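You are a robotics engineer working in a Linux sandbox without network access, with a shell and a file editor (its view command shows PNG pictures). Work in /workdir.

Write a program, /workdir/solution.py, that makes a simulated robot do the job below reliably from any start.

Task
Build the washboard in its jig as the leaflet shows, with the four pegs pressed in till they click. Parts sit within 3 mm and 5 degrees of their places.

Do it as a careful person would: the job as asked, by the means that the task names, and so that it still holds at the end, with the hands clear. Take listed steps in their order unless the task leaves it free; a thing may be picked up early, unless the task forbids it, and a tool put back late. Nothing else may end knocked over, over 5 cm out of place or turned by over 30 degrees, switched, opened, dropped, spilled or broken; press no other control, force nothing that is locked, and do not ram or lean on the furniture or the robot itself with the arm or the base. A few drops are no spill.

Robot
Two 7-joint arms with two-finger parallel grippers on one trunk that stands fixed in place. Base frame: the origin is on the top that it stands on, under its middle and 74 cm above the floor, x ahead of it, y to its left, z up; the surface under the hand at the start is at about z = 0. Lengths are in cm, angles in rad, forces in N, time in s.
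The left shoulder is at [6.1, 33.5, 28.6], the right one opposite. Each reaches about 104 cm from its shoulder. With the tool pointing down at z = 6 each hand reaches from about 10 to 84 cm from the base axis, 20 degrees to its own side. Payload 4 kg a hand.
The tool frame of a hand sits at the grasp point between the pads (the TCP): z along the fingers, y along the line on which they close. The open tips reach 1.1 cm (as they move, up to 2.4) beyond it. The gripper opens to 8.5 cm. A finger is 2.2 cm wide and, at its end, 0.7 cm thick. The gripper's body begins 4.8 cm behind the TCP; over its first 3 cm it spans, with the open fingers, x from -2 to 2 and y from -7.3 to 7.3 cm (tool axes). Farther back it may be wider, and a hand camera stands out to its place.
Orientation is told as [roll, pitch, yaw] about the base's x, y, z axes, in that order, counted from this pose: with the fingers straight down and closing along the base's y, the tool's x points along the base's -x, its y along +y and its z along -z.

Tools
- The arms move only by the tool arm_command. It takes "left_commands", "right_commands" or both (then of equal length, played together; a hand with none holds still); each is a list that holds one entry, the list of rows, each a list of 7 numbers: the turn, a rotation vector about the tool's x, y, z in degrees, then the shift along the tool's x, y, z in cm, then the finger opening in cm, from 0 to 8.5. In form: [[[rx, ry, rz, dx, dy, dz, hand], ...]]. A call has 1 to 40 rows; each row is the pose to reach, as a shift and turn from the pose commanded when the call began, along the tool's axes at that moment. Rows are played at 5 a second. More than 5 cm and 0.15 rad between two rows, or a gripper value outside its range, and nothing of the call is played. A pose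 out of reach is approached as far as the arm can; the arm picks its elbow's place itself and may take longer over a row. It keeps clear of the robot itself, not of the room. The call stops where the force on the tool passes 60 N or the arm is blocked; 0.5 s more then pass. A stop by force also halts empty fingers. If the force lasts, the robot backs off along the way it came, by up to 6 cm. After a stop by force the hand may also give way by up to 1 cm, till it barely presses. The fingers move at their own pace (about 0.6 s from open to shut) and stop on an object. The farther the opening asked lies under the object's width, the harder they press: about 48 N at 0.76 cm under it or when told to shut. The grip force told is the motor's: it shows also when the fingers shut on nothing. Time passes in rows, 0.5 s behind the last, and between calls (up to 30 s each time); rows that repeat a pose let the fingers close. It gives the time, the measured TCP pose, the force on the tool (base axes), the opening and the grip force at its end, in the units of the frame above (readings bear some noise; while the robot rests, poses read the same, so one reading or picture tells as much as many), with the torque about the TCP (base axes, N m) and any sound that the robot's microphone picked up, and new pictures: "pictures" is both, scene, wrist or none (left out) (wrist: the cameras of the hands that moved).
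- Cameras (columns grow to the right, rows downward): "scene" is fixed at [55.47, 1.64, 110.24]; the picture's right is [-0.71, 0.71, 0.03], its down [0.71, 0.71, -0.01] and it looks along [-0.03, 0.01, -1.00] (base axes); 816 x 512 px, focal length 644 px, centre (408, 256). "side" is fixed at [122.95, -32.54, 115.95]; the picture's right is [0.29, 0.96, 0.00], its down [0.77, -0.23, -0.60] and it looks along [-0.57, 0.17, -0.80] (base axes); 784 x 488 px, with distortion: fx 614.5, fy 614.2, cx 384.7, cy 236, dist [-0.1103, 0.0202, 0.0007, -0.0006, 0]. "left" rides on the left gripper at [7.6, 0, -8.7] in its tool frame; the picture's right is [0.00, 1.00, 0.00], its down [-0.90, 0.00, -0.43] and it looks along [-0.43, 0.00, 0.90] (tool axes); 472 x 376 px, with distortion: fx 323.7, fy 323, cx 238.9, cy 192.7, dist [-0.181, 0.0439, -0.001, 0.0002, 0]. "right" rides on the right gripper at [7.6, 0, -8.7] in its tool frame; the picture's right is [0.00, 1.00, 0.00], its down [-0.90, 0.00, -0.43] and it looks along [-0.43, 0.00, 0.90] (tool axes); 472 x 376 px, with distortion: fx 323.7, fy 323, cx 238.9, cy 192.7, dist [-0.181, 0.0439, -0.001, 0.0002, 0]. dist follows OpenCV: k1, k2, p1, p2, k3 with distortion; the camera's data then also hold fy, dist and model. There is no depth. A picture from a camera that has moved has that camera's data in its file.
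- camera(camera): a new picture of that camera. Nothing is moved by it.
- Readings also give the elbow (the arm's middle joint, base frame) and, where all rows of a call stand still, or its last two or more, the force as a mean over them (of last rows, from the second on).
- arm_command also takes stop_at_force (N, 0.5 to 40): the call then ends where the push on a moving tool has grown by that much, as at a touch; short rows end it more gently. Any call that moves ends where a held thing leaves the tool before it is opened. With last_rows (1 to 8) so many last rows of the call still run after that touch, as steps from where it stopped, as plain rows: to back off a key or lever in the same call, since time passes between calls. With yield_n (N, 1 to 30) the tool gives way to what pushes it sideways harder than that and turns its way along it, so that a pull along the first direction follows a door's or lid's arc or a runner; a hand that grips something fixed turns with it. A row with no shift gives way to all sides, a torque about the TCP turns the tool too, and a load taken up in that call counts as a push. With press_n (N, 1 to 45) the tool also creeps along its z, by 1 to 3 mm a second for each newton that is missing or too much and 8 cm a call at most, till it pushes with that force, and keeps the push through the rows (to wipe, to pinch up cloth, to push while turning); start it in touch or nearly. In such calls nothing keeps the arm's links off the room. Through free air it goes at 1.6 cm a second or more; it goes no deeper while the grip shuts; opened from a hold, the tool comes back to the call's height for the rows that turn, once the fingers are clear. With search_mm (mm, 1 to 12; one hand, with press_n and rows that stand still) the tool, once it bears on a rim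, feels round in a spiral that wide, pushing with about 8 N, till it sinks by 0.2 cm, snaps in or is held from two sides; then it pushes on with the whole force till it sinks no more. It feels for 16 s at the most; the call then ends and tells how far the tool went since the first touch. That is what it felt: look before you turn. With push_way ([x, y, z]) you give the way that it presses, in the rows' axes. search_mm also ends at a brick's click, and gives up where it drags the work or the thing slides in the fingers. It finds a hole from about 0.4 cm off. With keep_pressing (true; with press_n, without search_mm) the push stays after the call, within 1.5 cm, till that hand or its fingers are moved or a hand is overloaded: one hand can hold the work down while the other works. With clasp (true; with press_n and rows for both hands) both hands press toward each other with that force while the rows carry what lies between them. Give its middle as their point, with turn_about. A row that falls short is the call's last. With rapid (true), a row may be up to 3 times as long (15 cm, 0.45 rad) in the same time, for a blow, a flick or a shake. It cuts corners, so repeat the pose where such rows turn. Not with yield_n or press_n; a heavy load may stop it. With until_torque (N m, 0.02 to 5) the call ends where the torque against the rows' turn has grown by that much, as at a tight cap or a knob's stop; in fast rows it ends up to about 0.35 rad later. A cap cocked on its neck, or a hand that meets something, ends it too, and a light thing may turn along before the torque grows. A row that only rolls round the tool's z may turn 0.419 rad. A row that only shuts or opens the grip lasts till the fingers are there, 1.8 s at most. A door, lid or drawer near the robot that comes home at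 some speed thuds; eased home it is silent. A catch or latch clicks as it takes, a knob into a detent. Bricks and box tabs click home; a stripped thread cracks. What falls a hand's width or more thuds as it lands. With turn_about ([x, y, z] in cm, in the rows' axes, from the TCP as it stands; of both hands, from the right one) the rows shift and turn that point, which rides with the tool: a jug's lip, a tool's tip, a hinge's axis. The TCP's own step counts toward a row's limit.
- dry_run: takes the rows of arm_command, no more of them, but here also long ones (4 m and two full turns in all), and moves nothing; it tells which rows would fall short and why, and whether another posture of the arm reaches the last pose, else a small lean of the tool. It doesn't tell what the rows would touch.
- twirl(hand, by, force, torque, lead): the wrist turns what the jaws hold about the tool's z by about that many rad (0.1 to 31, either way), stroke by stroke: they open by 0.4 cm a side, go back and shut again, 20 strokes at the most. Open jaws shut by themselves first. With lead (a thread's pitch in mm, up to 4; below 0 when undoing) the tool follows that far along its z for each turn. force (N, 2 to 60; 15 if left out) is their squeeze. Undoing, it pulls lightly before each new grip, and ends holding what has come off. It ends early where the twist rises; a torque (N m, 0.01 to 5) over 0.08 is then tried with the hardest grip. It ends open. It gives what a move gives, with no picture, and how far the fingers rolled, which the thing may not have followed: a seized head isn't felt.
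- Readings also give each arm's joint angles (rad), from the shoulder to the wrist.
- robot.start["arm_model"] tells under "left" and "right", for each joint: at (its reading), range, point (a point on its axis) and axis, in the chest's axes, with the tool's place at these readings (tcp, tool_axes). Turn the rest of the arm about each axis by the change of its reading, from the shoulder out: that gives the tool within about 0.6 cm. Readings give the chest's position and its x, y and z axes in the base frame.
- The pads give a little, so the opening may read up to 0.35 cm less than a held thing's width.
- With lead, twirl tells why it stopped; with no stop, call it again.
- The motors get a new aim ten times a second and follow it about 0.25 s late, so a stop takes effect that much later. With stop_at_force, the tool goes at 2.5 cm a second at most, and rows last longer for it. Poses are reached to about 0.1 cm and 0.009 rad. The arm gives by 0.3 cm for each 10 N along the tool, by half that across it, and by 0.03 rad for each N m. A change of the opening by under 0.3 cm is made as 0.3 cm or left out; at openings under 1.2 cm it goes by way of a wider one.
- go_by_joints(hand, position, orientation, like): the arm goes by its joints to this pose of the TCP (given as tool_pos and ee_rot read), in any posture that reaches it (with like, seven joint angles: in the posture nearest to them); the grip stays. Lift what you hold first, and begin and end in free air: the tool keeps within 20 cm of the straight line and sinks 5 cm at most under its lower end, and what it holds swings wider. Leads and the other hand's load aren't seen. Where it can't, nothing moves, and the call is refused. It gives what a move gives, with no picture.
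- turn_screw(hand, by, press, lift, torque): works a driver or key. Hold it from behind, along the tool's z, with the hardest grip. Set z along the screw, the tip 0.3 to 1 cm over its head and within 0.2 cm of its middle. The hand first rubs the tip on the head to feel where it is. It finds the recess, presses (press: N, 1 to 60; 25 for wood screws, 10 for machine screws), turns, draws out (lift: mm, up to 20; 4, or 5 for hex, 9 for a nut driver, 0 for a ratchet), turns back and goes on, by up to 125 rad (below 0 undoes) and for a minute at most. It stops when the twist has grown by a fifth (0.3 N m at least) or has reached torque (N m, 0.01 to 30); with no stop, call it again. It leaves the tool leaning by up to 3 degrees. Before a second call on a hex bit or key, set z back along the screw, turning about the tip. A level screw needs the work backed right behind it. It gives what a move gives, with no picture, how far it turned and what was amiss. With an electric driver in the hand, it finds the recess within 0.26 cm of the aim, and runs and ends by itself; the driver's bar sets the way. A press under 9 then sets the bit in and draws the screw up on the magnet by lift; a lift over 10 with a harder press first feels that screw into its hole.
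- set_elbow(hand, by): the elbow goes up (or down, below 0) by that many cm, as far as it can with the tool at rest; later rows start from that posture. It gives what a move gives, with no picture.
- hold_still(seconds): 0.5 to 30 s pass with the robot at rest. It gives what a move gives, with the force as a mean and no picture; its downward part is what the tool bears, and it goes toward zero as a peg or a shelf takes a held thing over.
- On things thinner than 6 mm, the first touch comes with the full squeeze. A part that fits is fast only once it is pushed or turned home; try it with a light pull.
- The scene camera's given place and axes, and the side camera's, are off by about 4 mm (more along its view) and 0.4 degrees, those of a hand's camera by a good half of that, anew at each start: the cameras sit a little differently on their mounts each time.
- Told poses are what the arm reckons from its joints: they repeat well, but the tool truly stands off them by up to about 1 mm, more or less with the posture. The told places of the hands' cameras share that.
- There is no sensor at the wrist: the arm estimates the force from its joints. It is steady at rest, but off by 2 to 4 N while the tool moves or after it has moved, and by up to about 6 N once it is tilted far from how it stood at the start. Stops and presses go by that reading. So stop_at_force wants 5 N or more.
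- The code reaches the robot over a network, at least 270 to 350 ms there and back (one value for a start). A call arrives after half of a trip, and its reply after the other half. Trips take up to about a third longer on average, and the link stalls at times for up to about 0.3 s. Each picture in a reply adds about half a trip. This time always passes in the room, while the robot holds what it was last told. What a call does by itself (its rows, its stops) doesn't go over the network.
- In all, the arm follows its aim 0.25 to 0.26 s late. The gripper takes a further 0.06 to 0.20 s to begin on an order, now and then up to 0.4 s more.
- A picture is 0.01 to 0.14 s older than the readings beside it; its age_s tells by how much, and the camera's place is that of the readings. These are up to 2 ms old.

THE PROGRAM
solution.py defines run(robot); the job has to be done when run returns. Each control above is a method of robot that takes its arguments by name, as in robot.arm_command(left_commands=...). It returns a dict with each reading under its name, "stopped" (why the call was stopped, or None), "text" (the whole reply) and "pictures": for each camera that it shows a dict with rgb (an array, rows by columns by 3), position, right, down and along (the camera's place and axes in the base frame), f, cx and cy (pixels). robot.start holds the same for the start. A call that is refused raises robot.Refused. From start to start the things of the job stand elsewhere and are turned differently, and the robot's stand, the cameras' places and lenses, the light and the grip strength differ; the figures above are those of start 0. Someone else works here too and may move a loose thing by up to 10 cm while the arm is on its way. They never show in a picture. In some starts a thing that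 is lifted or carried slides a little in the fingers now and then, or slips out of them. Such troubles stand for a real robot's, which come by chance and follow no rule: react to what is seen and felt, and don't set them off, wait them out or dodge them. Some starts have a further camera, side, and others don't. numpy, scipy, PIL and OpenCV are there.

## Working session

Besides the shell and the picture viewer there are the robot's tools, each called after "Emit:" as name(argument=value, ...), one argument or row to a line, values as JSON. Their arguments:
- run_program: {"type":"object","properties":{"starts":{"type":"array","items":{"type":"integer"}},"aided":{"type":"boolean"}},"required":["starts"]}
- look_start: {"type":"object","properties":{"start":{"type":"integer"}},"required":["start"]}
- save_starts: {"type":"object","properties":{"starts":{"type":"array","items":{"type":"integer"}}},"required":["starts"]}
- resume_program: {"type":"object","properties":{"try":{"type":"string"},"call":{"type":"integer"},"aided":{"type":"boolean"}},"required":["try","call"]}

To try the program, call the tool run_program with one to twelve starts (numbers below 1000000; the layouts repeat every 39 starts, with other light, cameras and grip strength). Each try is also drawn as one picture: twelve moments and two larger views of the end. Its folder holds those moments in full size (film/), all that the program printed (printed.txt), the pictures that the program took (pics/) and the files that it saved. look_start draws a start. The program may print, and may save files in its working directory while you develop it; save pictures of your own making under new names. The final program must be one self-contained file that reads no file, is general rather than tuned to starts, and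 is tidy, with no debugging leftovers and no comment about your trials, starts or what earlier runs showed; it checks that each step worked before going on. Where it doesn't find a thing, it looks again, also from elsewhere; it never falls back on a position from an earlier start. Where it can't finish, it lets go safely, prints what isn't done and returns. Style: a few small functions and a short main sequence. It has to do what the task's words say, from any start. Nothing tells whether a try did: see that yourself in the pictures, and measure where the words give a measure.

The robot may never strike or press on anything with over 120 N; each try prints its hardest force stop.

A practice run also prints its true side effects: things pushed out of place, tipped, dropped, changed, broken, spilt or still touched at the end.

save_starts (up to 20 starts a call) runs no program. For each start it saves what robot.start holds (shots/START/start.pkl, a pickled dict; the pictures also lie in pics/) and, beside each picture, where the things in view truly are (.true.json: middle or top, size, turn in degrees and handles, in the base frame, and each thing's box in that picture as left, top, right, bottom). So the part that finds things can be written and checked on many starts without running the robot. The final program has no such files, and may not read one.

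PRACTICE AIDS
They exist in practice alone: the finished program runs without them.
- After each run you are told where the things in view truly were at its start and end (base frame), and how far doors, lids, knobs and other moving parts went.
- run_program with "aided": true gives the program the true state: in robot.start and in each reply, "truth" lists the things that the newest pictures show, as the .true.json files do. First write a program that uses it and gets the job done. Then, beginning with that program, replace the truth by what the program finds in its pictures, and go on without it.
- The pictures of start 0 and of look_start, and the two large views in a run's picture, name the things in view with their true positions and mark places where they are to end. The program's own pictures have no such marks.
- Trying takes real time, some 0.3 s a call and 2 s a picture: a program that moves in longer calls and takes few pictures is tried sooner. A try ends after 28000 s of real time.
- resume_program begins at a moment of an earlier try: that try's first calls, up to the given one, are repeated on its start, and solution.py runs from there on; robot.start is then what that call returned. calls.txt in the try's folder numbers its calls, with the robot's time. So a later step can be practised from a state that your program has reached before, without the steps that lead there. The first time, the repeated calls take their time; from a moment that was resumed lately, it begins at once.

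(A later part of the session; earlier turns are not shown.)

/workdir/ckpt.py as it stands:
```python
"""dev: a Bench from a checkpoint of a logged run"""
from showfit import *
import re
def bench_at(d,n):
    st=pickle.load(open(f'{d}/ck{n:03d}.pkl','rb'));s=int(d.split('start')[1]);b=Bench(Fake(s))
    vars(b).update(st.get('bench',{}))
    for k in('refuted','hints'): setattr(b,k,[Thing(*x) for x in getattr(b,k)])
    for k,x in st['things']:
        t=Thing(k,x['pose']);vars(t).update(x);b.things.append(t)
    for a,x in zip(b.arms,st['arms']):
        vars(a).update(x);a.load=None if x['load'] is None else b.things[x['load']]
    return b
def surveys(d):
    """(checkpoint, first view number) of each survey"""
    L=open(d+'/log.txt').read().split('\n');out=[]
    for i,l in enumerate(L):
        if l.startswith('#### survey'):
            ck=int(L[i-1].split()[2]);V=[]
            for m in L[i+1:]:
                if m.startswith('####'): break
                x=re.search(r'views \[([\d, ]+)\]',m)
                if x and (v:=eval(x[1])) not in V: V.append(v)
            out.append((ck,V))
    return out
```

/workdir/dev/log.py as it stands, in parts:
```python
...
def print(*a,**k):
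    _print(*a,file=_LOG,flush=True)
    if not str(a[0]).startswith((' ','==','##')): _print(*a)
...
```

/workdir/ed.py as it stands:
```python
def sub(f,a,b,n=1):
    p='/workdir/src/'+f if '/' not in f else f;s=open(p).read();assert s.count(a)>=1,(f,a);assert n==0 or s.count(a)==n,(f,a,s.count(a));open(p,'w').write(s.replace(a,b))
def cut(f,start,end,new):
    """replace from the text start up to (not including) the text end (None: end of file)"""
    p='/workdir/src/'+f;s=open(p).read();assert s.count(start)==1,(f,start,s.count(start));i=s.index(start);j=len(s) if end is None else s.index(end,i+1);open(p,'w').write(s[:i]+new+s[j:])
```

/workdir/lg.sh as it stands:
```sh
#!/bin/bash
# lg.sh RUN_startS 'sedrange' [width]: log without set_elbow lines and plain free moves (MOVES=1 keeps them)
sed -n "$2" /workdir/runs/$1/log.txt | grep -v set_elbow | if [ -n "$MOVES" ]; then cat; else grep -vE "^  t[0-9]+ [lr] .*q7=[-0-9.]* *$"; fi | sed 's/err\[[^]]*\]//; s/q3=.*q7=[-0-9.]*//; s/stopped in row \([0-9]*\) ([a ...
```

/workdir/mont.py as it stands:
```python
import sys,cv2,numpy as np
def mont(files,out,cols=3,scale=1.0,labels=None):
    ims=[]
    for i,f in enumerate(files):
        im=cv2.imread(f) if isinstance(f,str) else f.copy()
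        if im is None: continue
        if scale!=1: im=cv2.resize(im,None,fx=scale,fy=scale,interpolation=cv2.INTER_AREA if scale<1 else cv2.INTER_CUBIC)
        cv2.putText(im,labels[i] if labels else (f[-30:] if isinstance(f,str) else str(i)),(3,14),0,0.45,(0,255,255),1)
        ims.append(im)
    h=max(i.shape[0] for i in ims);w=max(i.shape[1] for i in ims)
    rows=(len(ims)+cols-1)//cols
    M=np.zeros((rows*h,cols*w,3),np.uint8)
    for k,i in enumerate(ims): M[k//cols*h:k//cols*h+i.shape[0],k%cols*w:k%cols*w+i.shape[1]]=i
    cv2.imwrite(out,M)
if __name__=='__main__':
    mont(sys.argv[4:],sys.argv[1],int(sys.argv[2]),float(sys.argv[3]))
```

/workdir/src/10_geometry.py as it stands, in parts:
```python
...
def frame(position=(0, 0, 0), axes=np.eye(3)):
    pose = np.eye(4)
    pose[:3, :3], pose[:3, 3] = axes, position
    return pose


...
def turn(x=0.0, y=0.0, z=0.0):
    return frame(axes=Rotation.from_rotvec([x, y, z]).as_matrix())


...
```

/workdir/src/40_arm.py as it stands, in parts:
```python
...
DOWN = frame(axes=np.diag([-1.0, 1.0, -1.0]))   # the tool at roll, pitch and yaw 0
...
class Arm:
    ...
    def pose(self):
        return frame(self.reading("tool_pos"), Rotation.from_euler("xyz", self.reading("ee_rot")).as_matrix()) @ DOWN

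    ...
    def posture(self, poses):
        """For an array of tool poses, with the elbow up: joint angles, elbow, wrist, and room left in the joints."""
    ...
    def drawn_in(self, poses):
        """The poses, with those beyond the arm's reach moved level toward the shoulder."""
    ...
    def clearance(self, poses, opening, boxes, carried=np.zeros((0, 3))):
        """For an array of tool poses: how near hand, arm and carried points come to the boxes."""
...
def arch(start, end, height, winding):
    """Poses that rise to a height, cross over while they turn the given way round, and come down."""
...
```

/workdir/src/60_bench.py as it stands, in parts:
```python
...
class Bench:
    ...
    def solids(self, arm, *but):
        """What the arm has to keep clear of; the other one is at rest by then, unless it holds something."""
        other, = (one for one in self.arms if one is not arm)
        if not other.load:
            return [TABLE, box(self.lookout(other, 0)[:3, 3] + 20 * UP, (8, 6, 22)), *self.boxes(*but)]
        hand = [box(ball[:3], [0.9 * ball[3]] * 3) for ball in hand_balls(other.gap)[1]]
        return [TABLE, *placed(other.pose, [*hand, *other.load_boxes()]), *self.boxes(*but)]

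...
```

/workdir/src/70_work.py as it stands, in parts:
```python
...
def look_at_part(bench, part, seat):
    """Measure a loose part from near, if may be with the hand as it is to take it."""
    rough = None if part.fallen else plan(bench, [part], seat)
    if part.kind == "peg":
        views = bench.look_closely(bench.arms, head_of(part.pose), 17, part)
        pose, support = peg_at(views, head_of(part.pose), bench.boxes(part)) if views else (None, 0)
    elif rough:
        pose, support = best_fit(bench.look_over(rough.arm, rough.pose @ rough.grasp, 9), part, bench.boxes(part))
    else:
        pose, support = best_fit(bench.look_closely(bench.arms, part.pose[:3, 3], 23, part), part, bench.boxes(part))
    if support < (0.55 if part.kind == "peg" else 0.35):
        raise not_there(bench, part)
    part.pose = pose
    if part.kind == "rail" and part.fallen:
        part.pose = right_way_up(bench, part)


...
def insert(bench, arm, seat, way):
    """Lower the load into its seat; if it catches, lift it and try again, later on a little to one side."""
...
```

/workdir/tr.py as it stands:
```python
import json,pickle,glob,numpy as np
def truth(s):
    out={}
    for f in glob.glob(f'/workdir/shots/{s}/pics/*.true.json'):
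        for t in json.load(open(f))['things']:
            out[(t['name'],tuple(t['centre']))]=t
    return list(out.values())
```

```bash
cd /workdir && python3 - <<'E'
from ed import *
sub('70_work.py','(0.55 if part.kind == "peg" else 0.35)','(0.47 if part.kind == "peg" else 0.35)')
E
echo == 52; MOVES=1 ./lg.sh 028_start52 '666,678p' 200; echo == 41; grep -n -E "^[a-z]" runs/028_start41/log.txt; echo == 70; n=$(grep -n "did not come up" runs/028_start70/log.txt | cut -d: -f1); MOVES=1 ./lg.sh 028_start70 "$((n-22)),$((n+2))p" 200
```

```text
== 52
 fit#131 peg AT [ 59.16 -27.06 1.7 ] axis [0.9 0.43 0. ] sup 0.77 -> [58.89 -27.34 1.74 | -19.8 88.4 19.8] delta [-0.27 -0.29 0.04 | -19.8 88.4 19.8]
 PICK peg right slant 90 w3.5 [58.89 -27.34 1.74 | -19.8 88.4 19.8] [58.78 -27.10 3.45 | lean 13.6 6.4 yaw -64.8]
 t1162 r n3 [54.06 -26.86 8.46 | lean -0.0 -0.1 yaw 89.9] F[2.0, -0.2, -0.8] gap 3.48/0 
 t1165 r n9 [55.33 -26.92 8.42 | lean 3.3 2.1 yaw 144.6] F[-0.1, -1.6, -1.4] gap 3.48/0 
 t1167 r n8 [56.62 -27.02 8.46 | lean 7.1 3.5 yaw -160.8] F[-1.4, 0.0, -0.1] gap 3.48/0 
 t1172 r n9 [58.05 -27.08 8.45 | lean 11.3 5.4 yaw -98.9] F[-0.4, -0.3, -0.8] gap 3.48/0 
 t1175 r n7 [58.82 -27.12 6.47 | lean 13.4 6.5 yaw -64.8] F[0.3, -1.0, 0.4] gap 3.48/0 
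 fit#132 peg sup 0.33 -> [59.02 -27.31 1.74 | -19.8 88.4 19.8] delta [0.13 0.04 0.00 | -0.0 0.0 0.0]
the peg has moved
 t1180 r n11 [58.80 -27.11 32.04 | lean 13.4 6.4 yaw -65.0] F[-0.4, -0.4, -0.9] gap 3.48/0 
== 41
523:the peg has moved
678:there is no peg that a hand can take to its place
734:the fingers met something beside the peg
860:the washboard is built
== 70
 t344 r n3 [37.71 -1.82 14.45 | lean -0.5 0.3 yaw 138.5] F[-1.2, 1.9, 0.3] gap 3.60/0 
 t345 r n4 [37.70 -1.77 20.49 | lean -0.5 0.3 yaw 138.5] F[0.4, 1.0, -1.6] gap 3.60/0 
 t347 r n6 [40.31 1.20 23.39 | lean -0.5 0.3 yaw 138.5] F[-1.3, -2.4, -0.9] gap 6.53/0 
 t350 r n7 [35.05 -4.76 23.44 | lean -0.5 0.3 yaw 138.5] F[-0.7, -0.1, 1.6] gap 6.53/0 
 fit#40 rail sup 0.89 -> [37.68 -1.80 9.52 | -0.0 -0.0 -41.6] delta [-0.00 -0.06 0.02 | -0.0 -0.0 0.0]
== checkpoint 183 ['rail']
#### put_in rail
 t355 r n19 [71.02 -21.68 23.34 | lean -10.1 -10.0 yaw 134.0] F[-0.2, -1.5, 1.1] gap 6.53/0 
 t358 r n6 [75.73 -16.50 23.42 | lean -10.1 -10.0 yaw 134.0] F[-1.7, -1.7, 0.6] gap 6.53/0 
 fit#41 rail BEST sup 0.87 -> [74.35 -19.21 9.40 | 0.0 -0.0 135.4] delta [0.03 0.02 -0.00 | 0.0 -0.1 1.2]
 PICK rail right slant 14 w3.6 [74.35 -19.21 9.40 | 0.0 -0.0 135.4] [73.94 -18.80 14.46 | lean -10.0 -10.2 yaw 135.4]
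 t360 r n3 [75.73 -16.51 23.44 | lean -10.1 -10.0 yaw 134.0] F[-1.6, -1.6, 0.7] gap 3.60/0 
 t362 r n5 [73.90 -18.85 21.42 | lean -9.8 -10.1 yaw 135.3] F[-0.9, -0.7, -0.1] gap 3.60/0 
 fit#42 rail sup 0.84 -> [74.35 -19.17 9.40 | 0.0 -0.0 135.5] delta [-0.00 0.04 0.00 | 0.0 -0.0 0.1]
 t368 r n18 [73.94 -18.80 14.53 | lean -9.8 -10.1 yaw 135.3] F[-0.1, -0.4, 0.0] gap 3.60/0 {sf10} 
 t371 r n3 [73.95 -18.78 14.52 | lean -10.4 -10.0 yaw 135.3] F[-0.8, -3.0, 0.0] gap 2.41/37 
 fit#43 rail INHAND sup 0.77 -> [74.30 -19.28 9.44 | 0.1 -0.2 135.4] delta [-0.02 -0.00 -0.00 | -0.6 -0.0 0.0]
 t374 r n8 [73.94 -18.85 18.52 | lean -10.3 -10.0 yaw 135.4] F[-1.8, -0.3, 0.4] gap 1.39/37 {sf30} 
 fit#44 rail INHAND sup 0.52 -> [74.48 -19.48 10.33 | 3.8 -1.7 135.2] delta [-0.42 -0.00 -3.08 | 0.1 -3.2 -0.1]
 t376 r n14 [74.03 -18.78 18.51 | lean -10.3 -10.3 yaw 135.4] F[-1.6, -1.1, 2.1] gap 1.39/37 {sf8} TOUCH 4
 t378 r n3 [73.96 -18.77 18.50 | lean -10.3 -10.3 yaw 135.4] F[-2.6, 0.3, 0.1] gap 3.64/0 
 t380 r n4 [73.95 -18.82 24.47 | lean -10.3 -10.3 yaw 135.4] F[-0.9, -0.4, 0.0] gap 3.64/0 
the rail did not come up with the hand
 t381 r n4 [69.13 -20.39 31.99 | lean -10.3 -10.3 yaw 135.5] F[0.9, -0.6, -0.2] gap 3.64/0 
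 t386 r n19 [42.03 -36.09 40.03 | lean 0.3 0.1 yaw 90.0] F[1.2, 0.6, 0.4] gap 3.64/0 
```

```bash
cd /workdir && echo == 41; n=$(grep -n "fingers met" runs/028_start41/log.txt | cut -d: -f1); MOVES=1 ./lg.sh 028_start41 "$((n-10)),$((n+1))p" 200;  n=$(grep -n "has moved" runs/028_start41/log.txt | cut -d: -f1); MOVES=1 ./lg.sh 028_start41 "$((n-8)),$((n+1))p" 200; echo == 43; grep -n -E "^[a-z]" runs/028_start43/log.txt;  n=$(grep -n "out of reach$" runs/028_start43/log.txt | head -1 | cut -d: -f1); sed -n "$((n-7)),$((n+4))p" runs/028_start43/log.txt | cut -c1-520; echo == 42; sed -n '718,728p' runs/028_start42/log.txt | cut -c1-200
```

```text
== 41
 t1214 r n6 [59.94 -32.08 8.29 | lean -0.1 0.1 yaw 179.8] F[0.5, -0.5, -1.0] gap 8.48/0 
 t1217 r n5 [59.91 -37.04 8.36 | lean -0.1 0.2 yaw 179.8] F[0.6, -0.6, -1.4] gap 8.48/0 
 fit#148 peg AT [ 60.24 -32.06 1.7 ] axis [ 0.77 -0.64 0. ] sup 0.71 -> [59.84 -31.61 1.72 | 31.0 86.1 -31.0] delta [-0.40 0.46 0.02 | 31.0 86.1 -31.0]
 PICK peg right slant 105 w2.2 [59.84 -31.61 1.72 | 31.0 86.1 -31.0] [60.65 -31.56 3.80 | lean -21.0 -2.4 yaw -37.6]
 t1225 r n3 [59.91 -37.03 8.37 | lean -0.1 0.2 yaw 179.8] F[0.6, -0.5, -1.4] gap 2.27/0 
 t1228 r n9 [60.22 -35.06 8.41 | lean -7.5 -1.1 yaw -128.0] F[0.7, -0.6, -1.1] gap 2.27/0 
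 t1231 r n9 [60.54 -32.77 8.29 | lean -16.0 -1.9 yaw -69.7] F[0.8, -0.5, -1.7] gap 2.27/0 
 t1233 r n7 [60.68 -31.53 6.85 | lean -20.7 -2.4 yaw -37.5] F[0.2, 0.7, -0.2] gap 2.27/0 
 fit#149 peg sup 0.90 -> [59.97 -31.75 1.72 | 31.1 86.0 -31.1] delta [0.13 -0.14 0.00 | -0.0 -0.0 -0.2]
 t1236 r n8 [60.74 -31.67 4.53 | lean -21.0 -2.3 yaw -37.6] F[0.7, 0.5, 0.6] gap 2.32/0 {sf10} TOUCH 8
the fingers met something beside the peg
 t1239 r n11 [60.63 -31.75 31.94 | lean -20.8 -2.3 yaw -37.6] F[0.8, 0.3, -0.4] gap 2.27/0 
 t860 l n8 [40.37 13.63 40.08 | lean 0.1 0.5 yaw 158.8] F[-0.8, 1.2, 0.1] gap 3.07/0 
 t862 l n8 [39.49 1.63 40.09 | lean 0.2 0.4 yaw 99.5] F[-0.8, 0.1, 1.0] gap 3.07/0 
 t866 l n7 [36.43 -5.86 40.10 | lean 0.1 0.3 yaw 47.3] F[0.1, 0.4, 0.2] gap 3.07/0 
 t869 l n8 [31.24 -9.40 40.13 | lean 0.2 0.3 yaw -11.9] F[-0.4, 2.0, 1.2] gap 3.07/0 
 t875 l n17 [37.52 -23.69 5.60 | lean 0.1 0.2 yaw -26.6] F[-1.2, 0.8, 0.1] gap 3.07/0 
 fit#106 peg sup 0.00 -> [37.29 -23.52 0.94 | 20.9 88.2 -20.9] delta [0.00 -0.00 0.00 | 0.0 0.0 0.0]
the peg has moved
 t878 l n11 [34.73 -18.57 32.11 | lean 0.1 0.2 yaw -26.6] F[-0.4, 0.7, -0.1] gap 3.07/0 
== 43
470:the peg slipped out of the hand
734:the peg has moved
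876:there is no peg that a hand can take to its place
929:there is no peg that a hand can take to its place
981:there is no peg that a hand can take to its place
1039:the left arm was stopped on its way: out of reach
1096:there is no peg that a hand can take to its place
1156:the left arm was stopped on its way: out of reach
1162:not in place: 1 x peg
    PICK peg left slant 30 w3.1 [35.70 -33.85 0.94 | 126.7 1.4 -126.7] [33.66 -33.90 2.27 | lean 1.3 -60.0 yaw -178.8]
  t1880 l n3 [42.07 36.05 40.02 | lean 0.1 0.3 yaw -90.1] err[0.03 0.04 -0.02|0.2 0.1 0.1] F[-2.4, -0.6, 1.1] T[0.18, -0.38, 0.02] gap 3.08/0 q3=0.1 q7=-1.5  
  t1884 r n20 [40.35 -37.05 40.03 | lean 0.0 0.0 yaw 124.5] err[0.04 -0.05 -0.03|-0.0 -0.1 0.1] F[0.4, 0.6, -0.8] T[-0.05, 0.1, -0.16] gap 8.48/0 q3=-0.1 q7=-0.9  
  t1886 r n7 [42.07 -36.00 39.93 | lean 0.0 0.1 yaw 89.9] err[-0.00 -0.07 0.07|-0.1 -0.0 0.1] F[-0.1, 0.5, 1.6] T[0.04, 0.04, 0.06] gap 8.48/0 q3=-0.1 q7=-1.5  
  t1892 l n22 [37.75 -0.17 24.98 | lean 0.6 -31.1 yaw -135.8] err[0.00 0.04 0.05|-0.1 0.1 -0.2] F[-0.7, 1.0, -0.3] T[-0.01, 0.01, -0.1] gap 3.08/0 q3=-0.4 q7=-2.4  
  t1893 set_elbow left q3=-0.36 [37.72, -0.15, 24.98] [14.3, 24.51, 69.0] None left hand out of reach, approached as far as the arm can: row 1
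  t1896 l n23 [34.65 -25.36 25.02 | lean 1.4 -52.6 yaw -167.8] err[17.70 -8.51 -8.86|0.9 -7.3 -10.9] F[0.7, -0.3, -1.2] T[0.16, 0.29, 0.12] gap 3.08/0 q3=-0.3 q7=-2.2  left hand out of reach, approached as far as the arm can: row 11 (row 11: the arm would meet the other arm; short by 1.4 cm and 0.035 rad)
the left arm was stopped on its way: out of reach
  t1898 l n3 [34.68 -25.21 32.05 | lean 1.2 -52.5 yaw -167.8] err[0.09 -0.14 -0.00|-0.1 -0.1 -0.0] F[-0.1, -0.8, -1.7] T[0.12, 0.03, 0.2] gap 3.08/0 q3=0.0 q7=-1.9  
  t1902 l n16 [39.16 11.50 29.93 | lean -0.1 -21.1 yaw -121.2] err[0.07 0.04 0.10|-0.3 -0.5 0.1] F[0.0, -1.0, -0.4] T[0.15, 0.17, 0.29] gap 3.08/0 q3=0.2 q7=-1.9  
  t1906 l n15 [42.11 36.07 39.88 | lean -0.3 0.0 yaw -90.2] err[0.07 0.11 0.12|0.0 -0.3 0.2] F[-1.6, -0.8, -0.9] T[0.35, -0.31, -0.09] gap 3.08/0 q3=0.6 q7=-1.4  
  t1908 set_elbow left q3=0.56 [42.12, 36.06, 39.84] [10.99, 31.6, 70.29] None left hand out of reach, approached as far as the arm can: row 1
== 42
  t1333 set_elbow left q3=0.34 [32.75, -18.74, 23.42] [8.79, 8.3, 62.49] None left hand out of reach, approached as far as the arm can: row 1
  t1336 l n9 [31.78 -19.28 8.78 | lean 0.1 -25.8 yaw -180.0] err[-0.06 -0.01 -0.05|0.1 0.0 0.0] F[-1.4, 0.9, -1.9] T[-0.23, -0.22, -0.39] gap 8.51/0 q3=0.4 q7=-1.5  
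  t1338 set_elbow left q3=0.24 [31.8, -19.3, 8.82] [9.4, 2.51, 57.4] None left hand out of reach, approached as far as the arm can: row 1
  t1340 l n5 [31.84 -24.35 8.79 | lean 0.1 -25.8 yaw -180.0] err[0.00 0.06 -0.04|0.1 0.0 0.0] F[-0.5, 3.3, -3.6] T[-0.63, -0.11, -0.62] gap 8.51/0 q3=0.2 q7=-1.6  
  t1342 l n5 [31.86 -29.34 8.79 | lean 0.1 -25.8 yaw -180.0] err[0.02 0.05 -0.03|0.1 0.0 0.0] F[0.0, 1.7, -1.9] T[-0.3, 0.09, -0.52] gap 8.51/0 q3=0.2 q7=-1.5  
    fit#144 peg AT [ 34.92 -24.23   2.9 ] axis [0. 0. 1.] views [203, 204, 205] sup 0.97 -> [34.91 -24.54 2.18 | -0.0 0.0 -78.7] delta [-0.01 -0.32 -0.72 | -0.0 0.0 -78.7]
    PICK peg left slant 0 w3.1 [34.91 -24.54 2.18 | -0.0 0.0 -78.7] [34.95 -23.85 4.68 | lean -0.0 0.0 yaw -93.7]
  t1373 l n3 [31.86 -29.33 8.80 | lean 0.1 -25.8 yaw -180.0] err[0.02 0.02 -0.03|0.1 0.0 0.0] F[0.1, 1.6, -2.0] T[-0.28, 0.1, -0.52] gap 3.16/0 q3=0.2 q7=-1.5  
the left arm has no free way
  t1376 l n10 [31.68 -28.09 31.95 | lean 0.1 -25.7 yaw -179.9] err[0.02 -0.09 0.06|0.1 -0.1 -0.0] F[-0.8, 2.1, -2.3] T[-0.44, -0.16, -0.28] gap 3.16/0 q3=0.2 q7=-1.3  
  t1381 l n20 [37.74 9.96 39.96 | lean -0.2 -10.5 yaw -126.6] err[0.06 -0.10 0.03|-0.1 -0.2 -0.1] F[-1.5, 2.4, -3.1] T[-0.37, -0.28, -0.25] gap 3.16/0 q3=0.4 q7=-1.6  
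```

```bash
cd /workdir && for s in 40 56 42; do echo == $s; n=$(grep -n "slipped out" runs/028_start$s/log.txt | head -1| cut -d: -f1); ./lg.sh 028_start$s "$((n-6)),$((n+125))p" 150 | grep -v -E "^ fit#[0-9]+ (jig|leg|ribbed|leaflet|rail tray|leg tray|panel tray) " | sed 's/delta.*//' | head -48; done
```

```text
== 40
 t483 l n18 [52.42 29.08 12.67 | lean 0.3 2.4 yaw -90.2] F[1.2, -0.1, -0.7] gap 1.79/0 {sf10} 
 fit#59 head board INHAND sup 0.65 -> [52.13 29.15 7.21 | -1.6 1.9 -90.1] 
 t488 l n9 [52.43 29.04 16.73 | lean 0.3 2.3 yaw -90.2] F[0.7, -0.3, -2.6] gap 0.59/40 {sf30} 
 fit#60 head board INHAND sup 0.47 -> [52.20 29.49 11.53 | 1.2 4.2 -90.1] 
 t490 l n14 [52.39 29.06 23.60 | lean 0.2 2.0 yaw -90.2] F[0.1, -0.4, -1.0] gap 0.00/34 stopped in row 4 (left hand): the held thing left the tool; th
the head board slipped out of the hand
== checkpoint 285 ['rail']
#### survey
 fit#66 rail sup 0.75 -> [46.17 -17.99 9.50 | -0.0 -0.0 90.8] 
 fit#67 rail sup 0.73 -> [45.95 7.75 9.50 | -0.0 -0.0 91.2] 
 fit#68 rail sup 0.80 -> [46.07 -10.77 9.50 | -0.0 -0.0 90.6] 
 fit#69 rail sup 0.82 -> [46.03 -5.77 9.50 | -0.0 -0.0 89.8] 
 FOUND head board [52.25 29.25 7.25 | 2.1 2.1 89.4] axis [ 0.05 -0. 1. ] score/odds [(3.56, 3.56)]
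 mount [-0.07 -0.29 -0.04 0.37 6.24 3.27]
 mount [-0.1 -0.06 -0.25 1.11 6.36 -2.13]
== checkpoint 323 ['rail']
#### put_in head board
 fit#74 head board BEST sup 0.93 -> [52.27 29.20 7.25 | 2.3 2.2 89.9] 
 PICK head board left slant 0 w1.8 [52.27 29.20 7.25 | 2.3 2.2 89.9] [52.54 29.19 12.67 | lean 0.0 2.9 yaw 89.9]
 fit#75 head board sup 0.48 -> [52.28 29.22 7.25 | 2.3 2.2 90.1] 
 t598 l n18 [52.59 29.16 12.64 | lean 0.1 2.9 yaw 89.9] F[1.6, -0.5, 0.1] gap 1.79/0 {sf10} 
 fit#76 head board INHAND sup 0.82 -> [52.33 29.20 7.20 | 2.7 2.4 90.1] 
 t603 l n9 [52.69 29.20 16.72 | lean -0.0 2.8 yaw 90.3] F[1.6, 0.2, -2.7] gap 0.59/40 {sf30} 
 fit#77 head board INHAND sup 1.00 -> [52.42 29.19 11.34 | 2.6 2.0 90.3] 
 fit#78 rail sup 0.77 -> [46.21 -17.97 9.50 | -0.0 -0.0 90.0] 
 fit#79 rail sup 0.78 -> [46.07 -10.79 9.50 | -0.0 -0.0 90.4] 
 fit#80 head board INHAND sup 1.00 -> [41.82 -13.47 26.10 | -1.2 0.9 90.8] 
 fit#81 head board INHAND sup 1.00 -> [43.10 -10.60 26.87 | 0.1 0.1 90.8] 
 settled miss [-0.02 -0.01 -0.02 -0.01 -0.01 -0.01] feet [ 46.19 -17.98 18.13 46.06 -10.8 18.14]
 t633 l n29 [46.15 -14.67 28.30 | lean 1.2 -0.2 yaw 91.2] F[1.0, -0.4, 0.5] gap 0.59/40 {sf8} 
 fit#82 head board INHAND sup 1.00 -> [46.19 -14.50 21.87 | -0.4 0.0 91.1] 
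 LOWER head board to 12.40 True heights [12.45 12.43]
 t644 l n42 [46.13 -14.64 15.91 | lean 1.1 -0.2 yaw 91.2] F[0.4, 0.4, 2.8] gap 0.59/40 {sf18} 
 LOWER head board to 0.00 True heights [0.07 0.03]
 fit#83 head board sup 0.67 -> [46.19 -14.37 9.54 | -0.1 0.1 91.1] 
== checkpoint 366 ['head board']
#### put_in ribbed panel
 PICK ribbed panel left slant 0 w1.8 [44.00 29.08 7.29 | 0.1 0.1 90.1] [44.02 29.08 12.72 | lean 0.0 0.1 yaw 90.1]
 t672 l n18 [44.02 29.08 12.63 | lean -0.0 0.1 yaw 90.0] F[1.5, 1.0, 1.3] gap 1.85/0 {sf10} 
 t676 l n8 [44.00 29.14 16.74 | lean 0.0 0.0 yaw 90.0] F[0.5, 0.9, -4.1] gap 0.59/41 {sf30} 
 fit#88 rail sup 0.87 -> [46.05 -5.76 9.50 | -0.0 -0.0 90.1] 
 fit#89 rail sup 0.76 -> [45.95 7.72 9.50 | -0.0 -0.0 91.2] 
 settled miss [-0.02 -0.01 0. -0. -0.01 0.01] feet [46.03 -5.78 18.15 45.95 7.72 18.16]
 t706 l n29 [45.99 0.97 27.03 | lean -0.1 -0.3 yaw 90.3] F[1.0, -0.7, 0.2] gap 0.59/40 {sf8} 
 LOWER ribbed panel to 12.40 True heights [12.3 12.27]
 t717 l n42 [46.05 1.01 14.87 | lean -0.1 -0.3 yaw 90.3] F[1.0, -1.9, 4.1] gap 0.59/41 {sf18} 
 LOWER ribbed panel to 0.00 True heights [0.19 0.08]
== 56
 fit#43 rail INHAND sup 0.92 -> [39.92 -36.05 9.42 | 0.2 0.0 90.3] 
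 t393 r n8 [39.91 -36.07 18.57 | lean -0.1 0.2 yaw 90.3] F[1.0, -1.0, -0.1] gap 2.41/38 {sf30} 
 fit#44 rail INHAND sup 0.91 -> [39.94 -36.07 13.43 | 0.2 0.1 90.3] 
 t399 r n8 [40.89 -14.33 21.53 | lean -0.0 0.4 yaw -180.0] F[1.5, -1.9, 1.1] gap 0.00/30 stopped in row 6 (right hand): the held thing left the tool; 
the rail slipped out of the hand
== checkpoint 228 ['rail']
#### survey
 fit#49 head board sup 0.97 -> [52.15 29.06 7.27 | 1.6 1.6 90.2] 
 fit#51 rail sup 0.84 -> [45.85 -17.93 9.50 | 0.0 -0.0 90.4] 
 fit#52 rail sup 0.81 -> [45.88 -10.74 9.50 | 0.0 -0.0 90.1] 
 fit#53 rail sup 0.77 -> [45.84 -5.75 9.50 | 0.0 -0.0 89.8] 
 FOUND rail fallen [40.73 -17.51 8.44 | 0.0 -0.0 -13.0] axis [-0. -0. 1.] score/odds [(3.69, 3.69)]
 mount [ 0.02 0.19 -0.04 -1.81 7.23 -2.85]
 mount [-0.05 -0.19 -0.52 1.48 2.76 1.32]
== checkpoint 266 ['rail']
#### put_in rail
 fit#58 rail BEST sup 0.85 -> [40.76 -17.58 8.41 | 0.2 0.1 -13.8] 
 WAYUP axis [ 0. -0. 1.]
 PICK rail left slant 0 w3.6 [40.76 -17.58 8.41 | 0.2 0.1 -13.8] [40.76 -17.59 13.55 | lean 0.2 0.0 yaw 166.2]
 fit#59 rail sup 0.90 -> [40.66 -17.53 8.41 | 0.2 0.1 -14.0] 
 t537 l n18 [40.80 -17.54 13.45 | lean 0.2 0.1 yaw 166.2] F[1.4, 0.0, -0.1] gap 3.64/0 {sf10} 
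 t542 l n9 [40.71 -17.55 17.50 | lean 0.2 0.1 yaw 166.2] F[0.5, -1.5, -0.8] gap 2.41/38 {sf30} 
 fit#60 rail INHAND sup 0.53 -> [40.57 -17.45 12.46 | -0.2 1.0 -13.9] 
 fit#62 rail INHAND sup 0.69 -> [49.88 7.71 16.32 | 1.0 -0.9 90.7] 
 fit#63 rail INHAND sup 0.85 -> [45.82 7.68 13.94 | -0.1 0.1 90.3] 
 settled miss [ 0.01 -0.01 -0.05 0.01 -0.01 -0.05] feet [45.86 7.65 3.2 45.86 7.65 3.2 ]
 t563 l n9 [45.82 7.74 15.85 | lean -0.4 0.2 yaw -89.9] F[0.8, 0.3, -0.6] gap 2.41/38 {sf8} 
 fit#64 rail INHAND sup 0.87 -> [45.78 7.65 10.79 | -0.1 -0.3 90.2] 
 LOWER rail to 1.40 True heights [1.28]
 t565 l n5 [45.88 7.79 14.60 | lean -0.6 0.4 yaw -90.0] F[-0.5, -0.5, 2.1] gap 2.41/38 {sf18} 
 fit#65 rail INHAND sup 0.90 -> [45.82 7.68 9.50 | 0.0 0.0 90.2] 
 LOWER rail to 0.00 True heights [0.04]
 fit#66 rail sup 0.86 -> [45.80 7.66 9.51 | 0.1 -0.2 89.5] 
== checkpoint 313 ['rail']
#### put_in head board
 fit#67 head board BEST sup 0.75 -> [52.15 29.08 7.27 | 1.6 1.7 90.2] 
 PICK head board left slant 0 w1.8 [52.15 29.08 7.27 | 1.6 1.7 90.2] [52.35 29.08 12.70 | lean -0.0 2.1 yaw 90.2]
 fit#68 head board sup 0.48 -> [52.14 29.05 7.27 | 1.6 1.7 90.3] 
 t599 l n18 [52.33 29.04 12.67 | lean 0.1 2.2 yaw 90.2] F[-0.9, -0.7, 0.3] gap 1.76/0 {sf10} 
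 fit#69 head board INHAND sup 0.81 -> [52.14 29.04 7.25 | 1.8 1.7 90.2] 
 t604 l n9 [52.37 29.02 16.76 | lean 0.0 2.1 yaw 90.3] F[-0.8, 0.4, -0.7] gap 0.60/36 {sf30} 
 fit#70 head board INHAND sup 1.00 -> [52.14 29.03 11.32 | 2.0 1.5 90.2] 
 fit#71 rail sup 0.71 -> [45.83 -17.93 9.50 | 0.0 -0.0 89.7] 
 fit#72 rail sup 0.80 -> [45.83 -10.74 9.50 | 0.0 -0.0 90.4] 
 fit#73 head board INHAND sup 0.75 -> [41.64 -13.58 27.38 | -0.1 -0.3 89.8] 
== 42
 fit#44 rail INHAND sup 0.96 -> [34.88 -31.34 13.52 | -0.3 -0.3 89.7] 
 t382 r n8 [36.52 0.12 21.47 | lean -0.4 -0.3 yaw -140.4] F[-1.5, -1.0, -0.1] gap 0.00/34 stopped in row 4 (right hand): the held thing left the tool;
the rail slipped out of the hand
== checkpoint 218 ['rail']
#### survey
 fit#49 head board sup 0.79 -> [47.12 34.33 7.28 | 1.9 1.6 88.2] 
 fit#51 rail sup 0.68 -> [41.12 -1.21 9.50 | -0.0 0.0 90.8] 
 fit#52 rail sup 0.70 -> [41.06 -13.40 9.50 | -0.0 0.0 90.3] 
 fit#53 rail sup 0.79 -> [41.10 -6.25 9.50 | -0.0 0.0 90.7] 
 FOUND rail fallen [33.79 4.30 1.20 | 7.1 123.5 123.0] axis [ 0.13 0.99 -0. ] score/odds [(2.78, 2.78)]
 mount [ 0.3 -0.28 -0.2 1.35 1.28 -2.06]
 mount [-0.19 0.14 -0.03 3.03 -1.85 -1.59]
== checkpoint 257 ['rail']
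#### put_in rail
 fit#58 rail BEST sup 0.70 -> [33.73 4.27 1.21 | 7.9 123.5 123.4] 
 fit#59 hole PLAIN sup 0.78 -> [34.78 12.63 1.31 | 7.9 123.6 123.4] 
 fit#60 hole PLAIN sup 0.00 -> [32.66 -4.06 1.22 | 89.8 -5.8 -5.8] 
 WAYUP axis [ 0.13 0.99 -0. ]
 PICK rail left slant 45 w3.6 [33.73 4.27 1.21 | 7.9 123.5 123.4] [33.96 6.05 2.51 | lean -44.7 5.8 yaw -97.4]
 fit#61 rail sup 0.98 -> [33.82 4.32 1.21 | 7.8 123.6 123.5] 
 t573 l n18 [34.07 6.10 2.51 | lean -44.7 5.8 yaw -97.1] F[0.0, 0.3, -1.9] gap 3.56/0 {sf10} 
 fit#62 rail INHAND sup 0.80 -> [33.95 4.37 1.24 | 8.1 123.7 123.5] 
 t578 l n8 [34.08 6.13 6.55 | lean -44.5 5.8 yaw -97.1] F[1.1, 1.1, -1.8] gap 2.41/42 {sf30} 
 fit#63 rail INHAND sup 0.87 -> [33.96 4.46 5.24 | 8.3 123.4 123.7] 
 SETDOWN rail [59.18 1.08 9.19 | 0.0 -0.0 93.5]
 fit#64 rail INHAND sup 0.79 -> [59.30 0.93 12.67 | -0.1 -0.1 93.5] 
 t595 l n7 [57.93 1.02 11.86 | lean 2.6 -44.9 yaw -176.5] F[-0.3, -0.8, -1.4] gap 2.41/42 {sf8} 
 t598 l n10 [57.92 1.00 10.96 | lean 2.6 -45.0 yaw -176.4] F[-0.2, 1.1, 0.5] gap 2.41/42 {sf6} TOUCH 10
 fit#65 rail BEST sup 0.73 -> [59.31 0.95 9.30 | 0.2 -0.1 92.6] 
 WAYUP axis [ 0. -0. 1.]
 PICK rail right slant 0 w3.6 [59.31 0.95 9.30 | 0.2 -0.1 92.6] [59.31 0.93 14.43 | lean 0.2 0.1 yaw 92.6]
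 fit#66 rail sup 0.92 -> [59.27 1.00 9.30 | 0.2 -0.1 93.1] 
 t637 r n18 [59.29 1.04 14.41 | lean 0.1 0.0 yaw 93.3] F[-1.2, 0.5, 0.0] gap 3.64/0 {sf10} 
 fit#67 rail INHAND sup 0.81 -> [59.28 0.96 9.30 | -0.1 -0.1 93.2] 
 t642 r n9 [59.25 0.98 18.55 | lean 0.1 0.0 yaw 93.3] F[-1.7, -0.7, -3.2] gap 2.41/42 {sf30} 
 fit#68 rail INHAND sup 0.76 -> [59.23 0.90 13.34 | -0.1 -0.1 93.2] 
```

```bash
cd /workdir && cat > /tmp/t.py <<'E'
import sys;sys.path.insert(0,'/workdir')
from ckpt import *
import offline
d='/workdir/runs/028_start42';ck=int([l for l in open(d+'/log.txt').read().split('\n')[700:716] if 'checkpoint' in l][-1].split()[2])
b=bench_at(d,ck);arm=b.arms[0]
def T(x,y,z,lx,ly,yaw): return frame((x,y,z))@turn(*np.radians([lx,ly,0]))@turn(z=np.radians(yaw))@DOWN
start=T(31.86,-29.33,8.8,.1,-25.8,-180);end=T(34.95,-23.85,7.68,0,0,-93.7);boxes=b.solids(arm)
print(arm.posture(np.array([start,end]))[0],arm.posture(np.array([start,end]))[3])
for h in (8.8,12,20,30):
    for w in (0,-1):
        P=arm.drawn_in(arch(start,end,h,w));P[-1]=end;r=arm.posture(P)[3];c=arm.clearance(P,3.1,boxes)
        print('h%.0f w%d n%d room %.2f@%d q%s clear %.2f@%d'%(h,w,len(P),r.min(),r.argmin(),arm.posture(P)[0][r.argmin()][3:],c.min(),c.argmin()),c.round(1))
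print([ (t.kind,t.pose[:3,3]) for t in b.things if not t.built])
E
OMP_NUM_THREADS=1 python3 /tmp/t.py
```

```text
[[ 1.38  1.02  0.    1.01  0.51  1.08 -1.62]
 [ 1.11  1.    0.    0.99 -0.    1.15 -2.61]] [0.73 0.19]
h9 w0 n18 room 0.19@16 q[ 0.98  0.    1.18 -2.61] clear 0.08@13 [2.  2.  2.  2.  2.  2.  2.  2.  2.  1.8 1.3 0.7 0.3 0.1 0.1 0.3 0.6 0.6]
h9 w-1 n43 room -0.32@37 q[ 0.99  0.04  1.15 -3.12] clear 0.06@35 [2.  2.  2.  2.  2.  2.  2.  2.  2.  2.  2.  2.  2.  2.  2.  2.  2.  2.  2.  2.  2.  2.  2.  1.8 1.6 1.4 1.2 1.  0.7 0.6 0.4 0.3 0.2 0.1 0.1 0.1 0.1 0.2 0.3 0.4 0.5 0.6 0.6]
h12 w0 n20 room 0.19@17 q[ 0.94 -0.    1.25 -2.61] clear -0.04@14 [ 2.   2.   2.   2.   2.   2.   2.   2.   2.   1.9  1.3  0.8  0.3  0.1 -0.   0.   0.3  0.6  0.6  0.6]
h12 w-1 n45 room -0.32@38 q[ 0.95  0.04  1.22 -3.12] clear -0.04@34 [ 2.   2.   2.   2.   2.   2.   2.   2.   2.   2.   2.   2.   2.   2.   2.   2.   2.   2.   2.   2.   2.   2.   1.8  1.6  1.3  1.1  0.9  0.7  0.5  0.4  0.2  0.1  0.  -0.  -0.  -0.  -0.   0.1  0.1
  0.2  0.4  0.5  0.6  0.6  0.6]
h20 w0 n26 room 0.19@21 q[ 0.85  0.    1.38 -2.61] clear -0.87@7 [ 2.   2.   2.   2.   0.8  0.  -0.6 -0.9 -0.4  0.3  1.2  1.7  1.2  0.7  0.3 -0.  -0.2 -0.1  0.   0.3  0.6  0.6  0.6  0.6  0.6  0.6]
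h20 w-1 n51 room -0.31@41 q[ 0.81  0.04  1.42 -3.11] clear -0.64@10 [ 2.   2.   2.   2.   0.8  0.9  0.5 -0.  -0.4 -0.6 -0.6 -0.6 -0.4 -0.2  0.1  0.4  0.7  1.1  1.6  2.   2.   1.9  1.7  1.5  1.3  1.1  0.9  0.7  0.5  0.4  0.2  0.1  0.  -0.1 -0.1 -0.2 -0.2 -0.2 -0.1
 -0.1  0.   0.1  0.2  0.4  0.5  0.6  0.6  0.6  0.6  0.6  0.6]
h30 w0 n34 room 0.19@25 q[ 0.56  0.    1.69 -2.61] clear -1.85@7 [ 2.   2.   2.   1.9  0.5  0.2 -1.8 -1.8 -1.8 -0.8 -1.4 -1.7 -1.1 -0.5 -0.6 -0.6 -0.4 -0.3  0.4  1.3  1.6  1.4  1.2  1.3  1.6 -0.6  0.6  0.6  0.6  0.6  0.6  0.6  0.6  0.6]
h30 w-1 n59 room -0.30@45 q[ 0.66  0.04  1.66 -3.1 ] clear -3.43@10 [ 2.   2.   2.   1.9  0.5  0.2 -1.8 -1.8 -1.8 -2.6 -3.4 -3.4 -3.3 -3.1 -2.7 -2.3 -1.9 -1.3 -1.  -0.7 -0.3  0.1  0.5  0.3 -0.1 -0.5 -0.7 -0.6 -0.4 -0.4 -0.4 -0.3 -0.2 -0.1  0.1  0.5  0.9  1.4  1.5
  1.6  1.7  1.5  1.4  1.2  1.2  1.1  1.2  1.2  1.4  1.6 -0.6  0.6  0.6  0.6  0.6  0.6  0.6  0.6  0.6]
[('jig', array([41.08,  1.89,  0.  ])), ('leaflet', array([15.96, -3.75,  0.  ])), ('rail tray', array([ 44.63, -28.18,  -0.  ])), ('panel tray', array([42.97, 34.38, -0.  ])), ('leg tray', array([56.17,  0.89, -0.01])), ('peg', array([ 34.92, -24.23,   2.3 ])), ('peg', array([ 32.58, -19.89,   1.1 ])), ('peg', array([ 44.25, -16.56,   0.2 ]))]
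```

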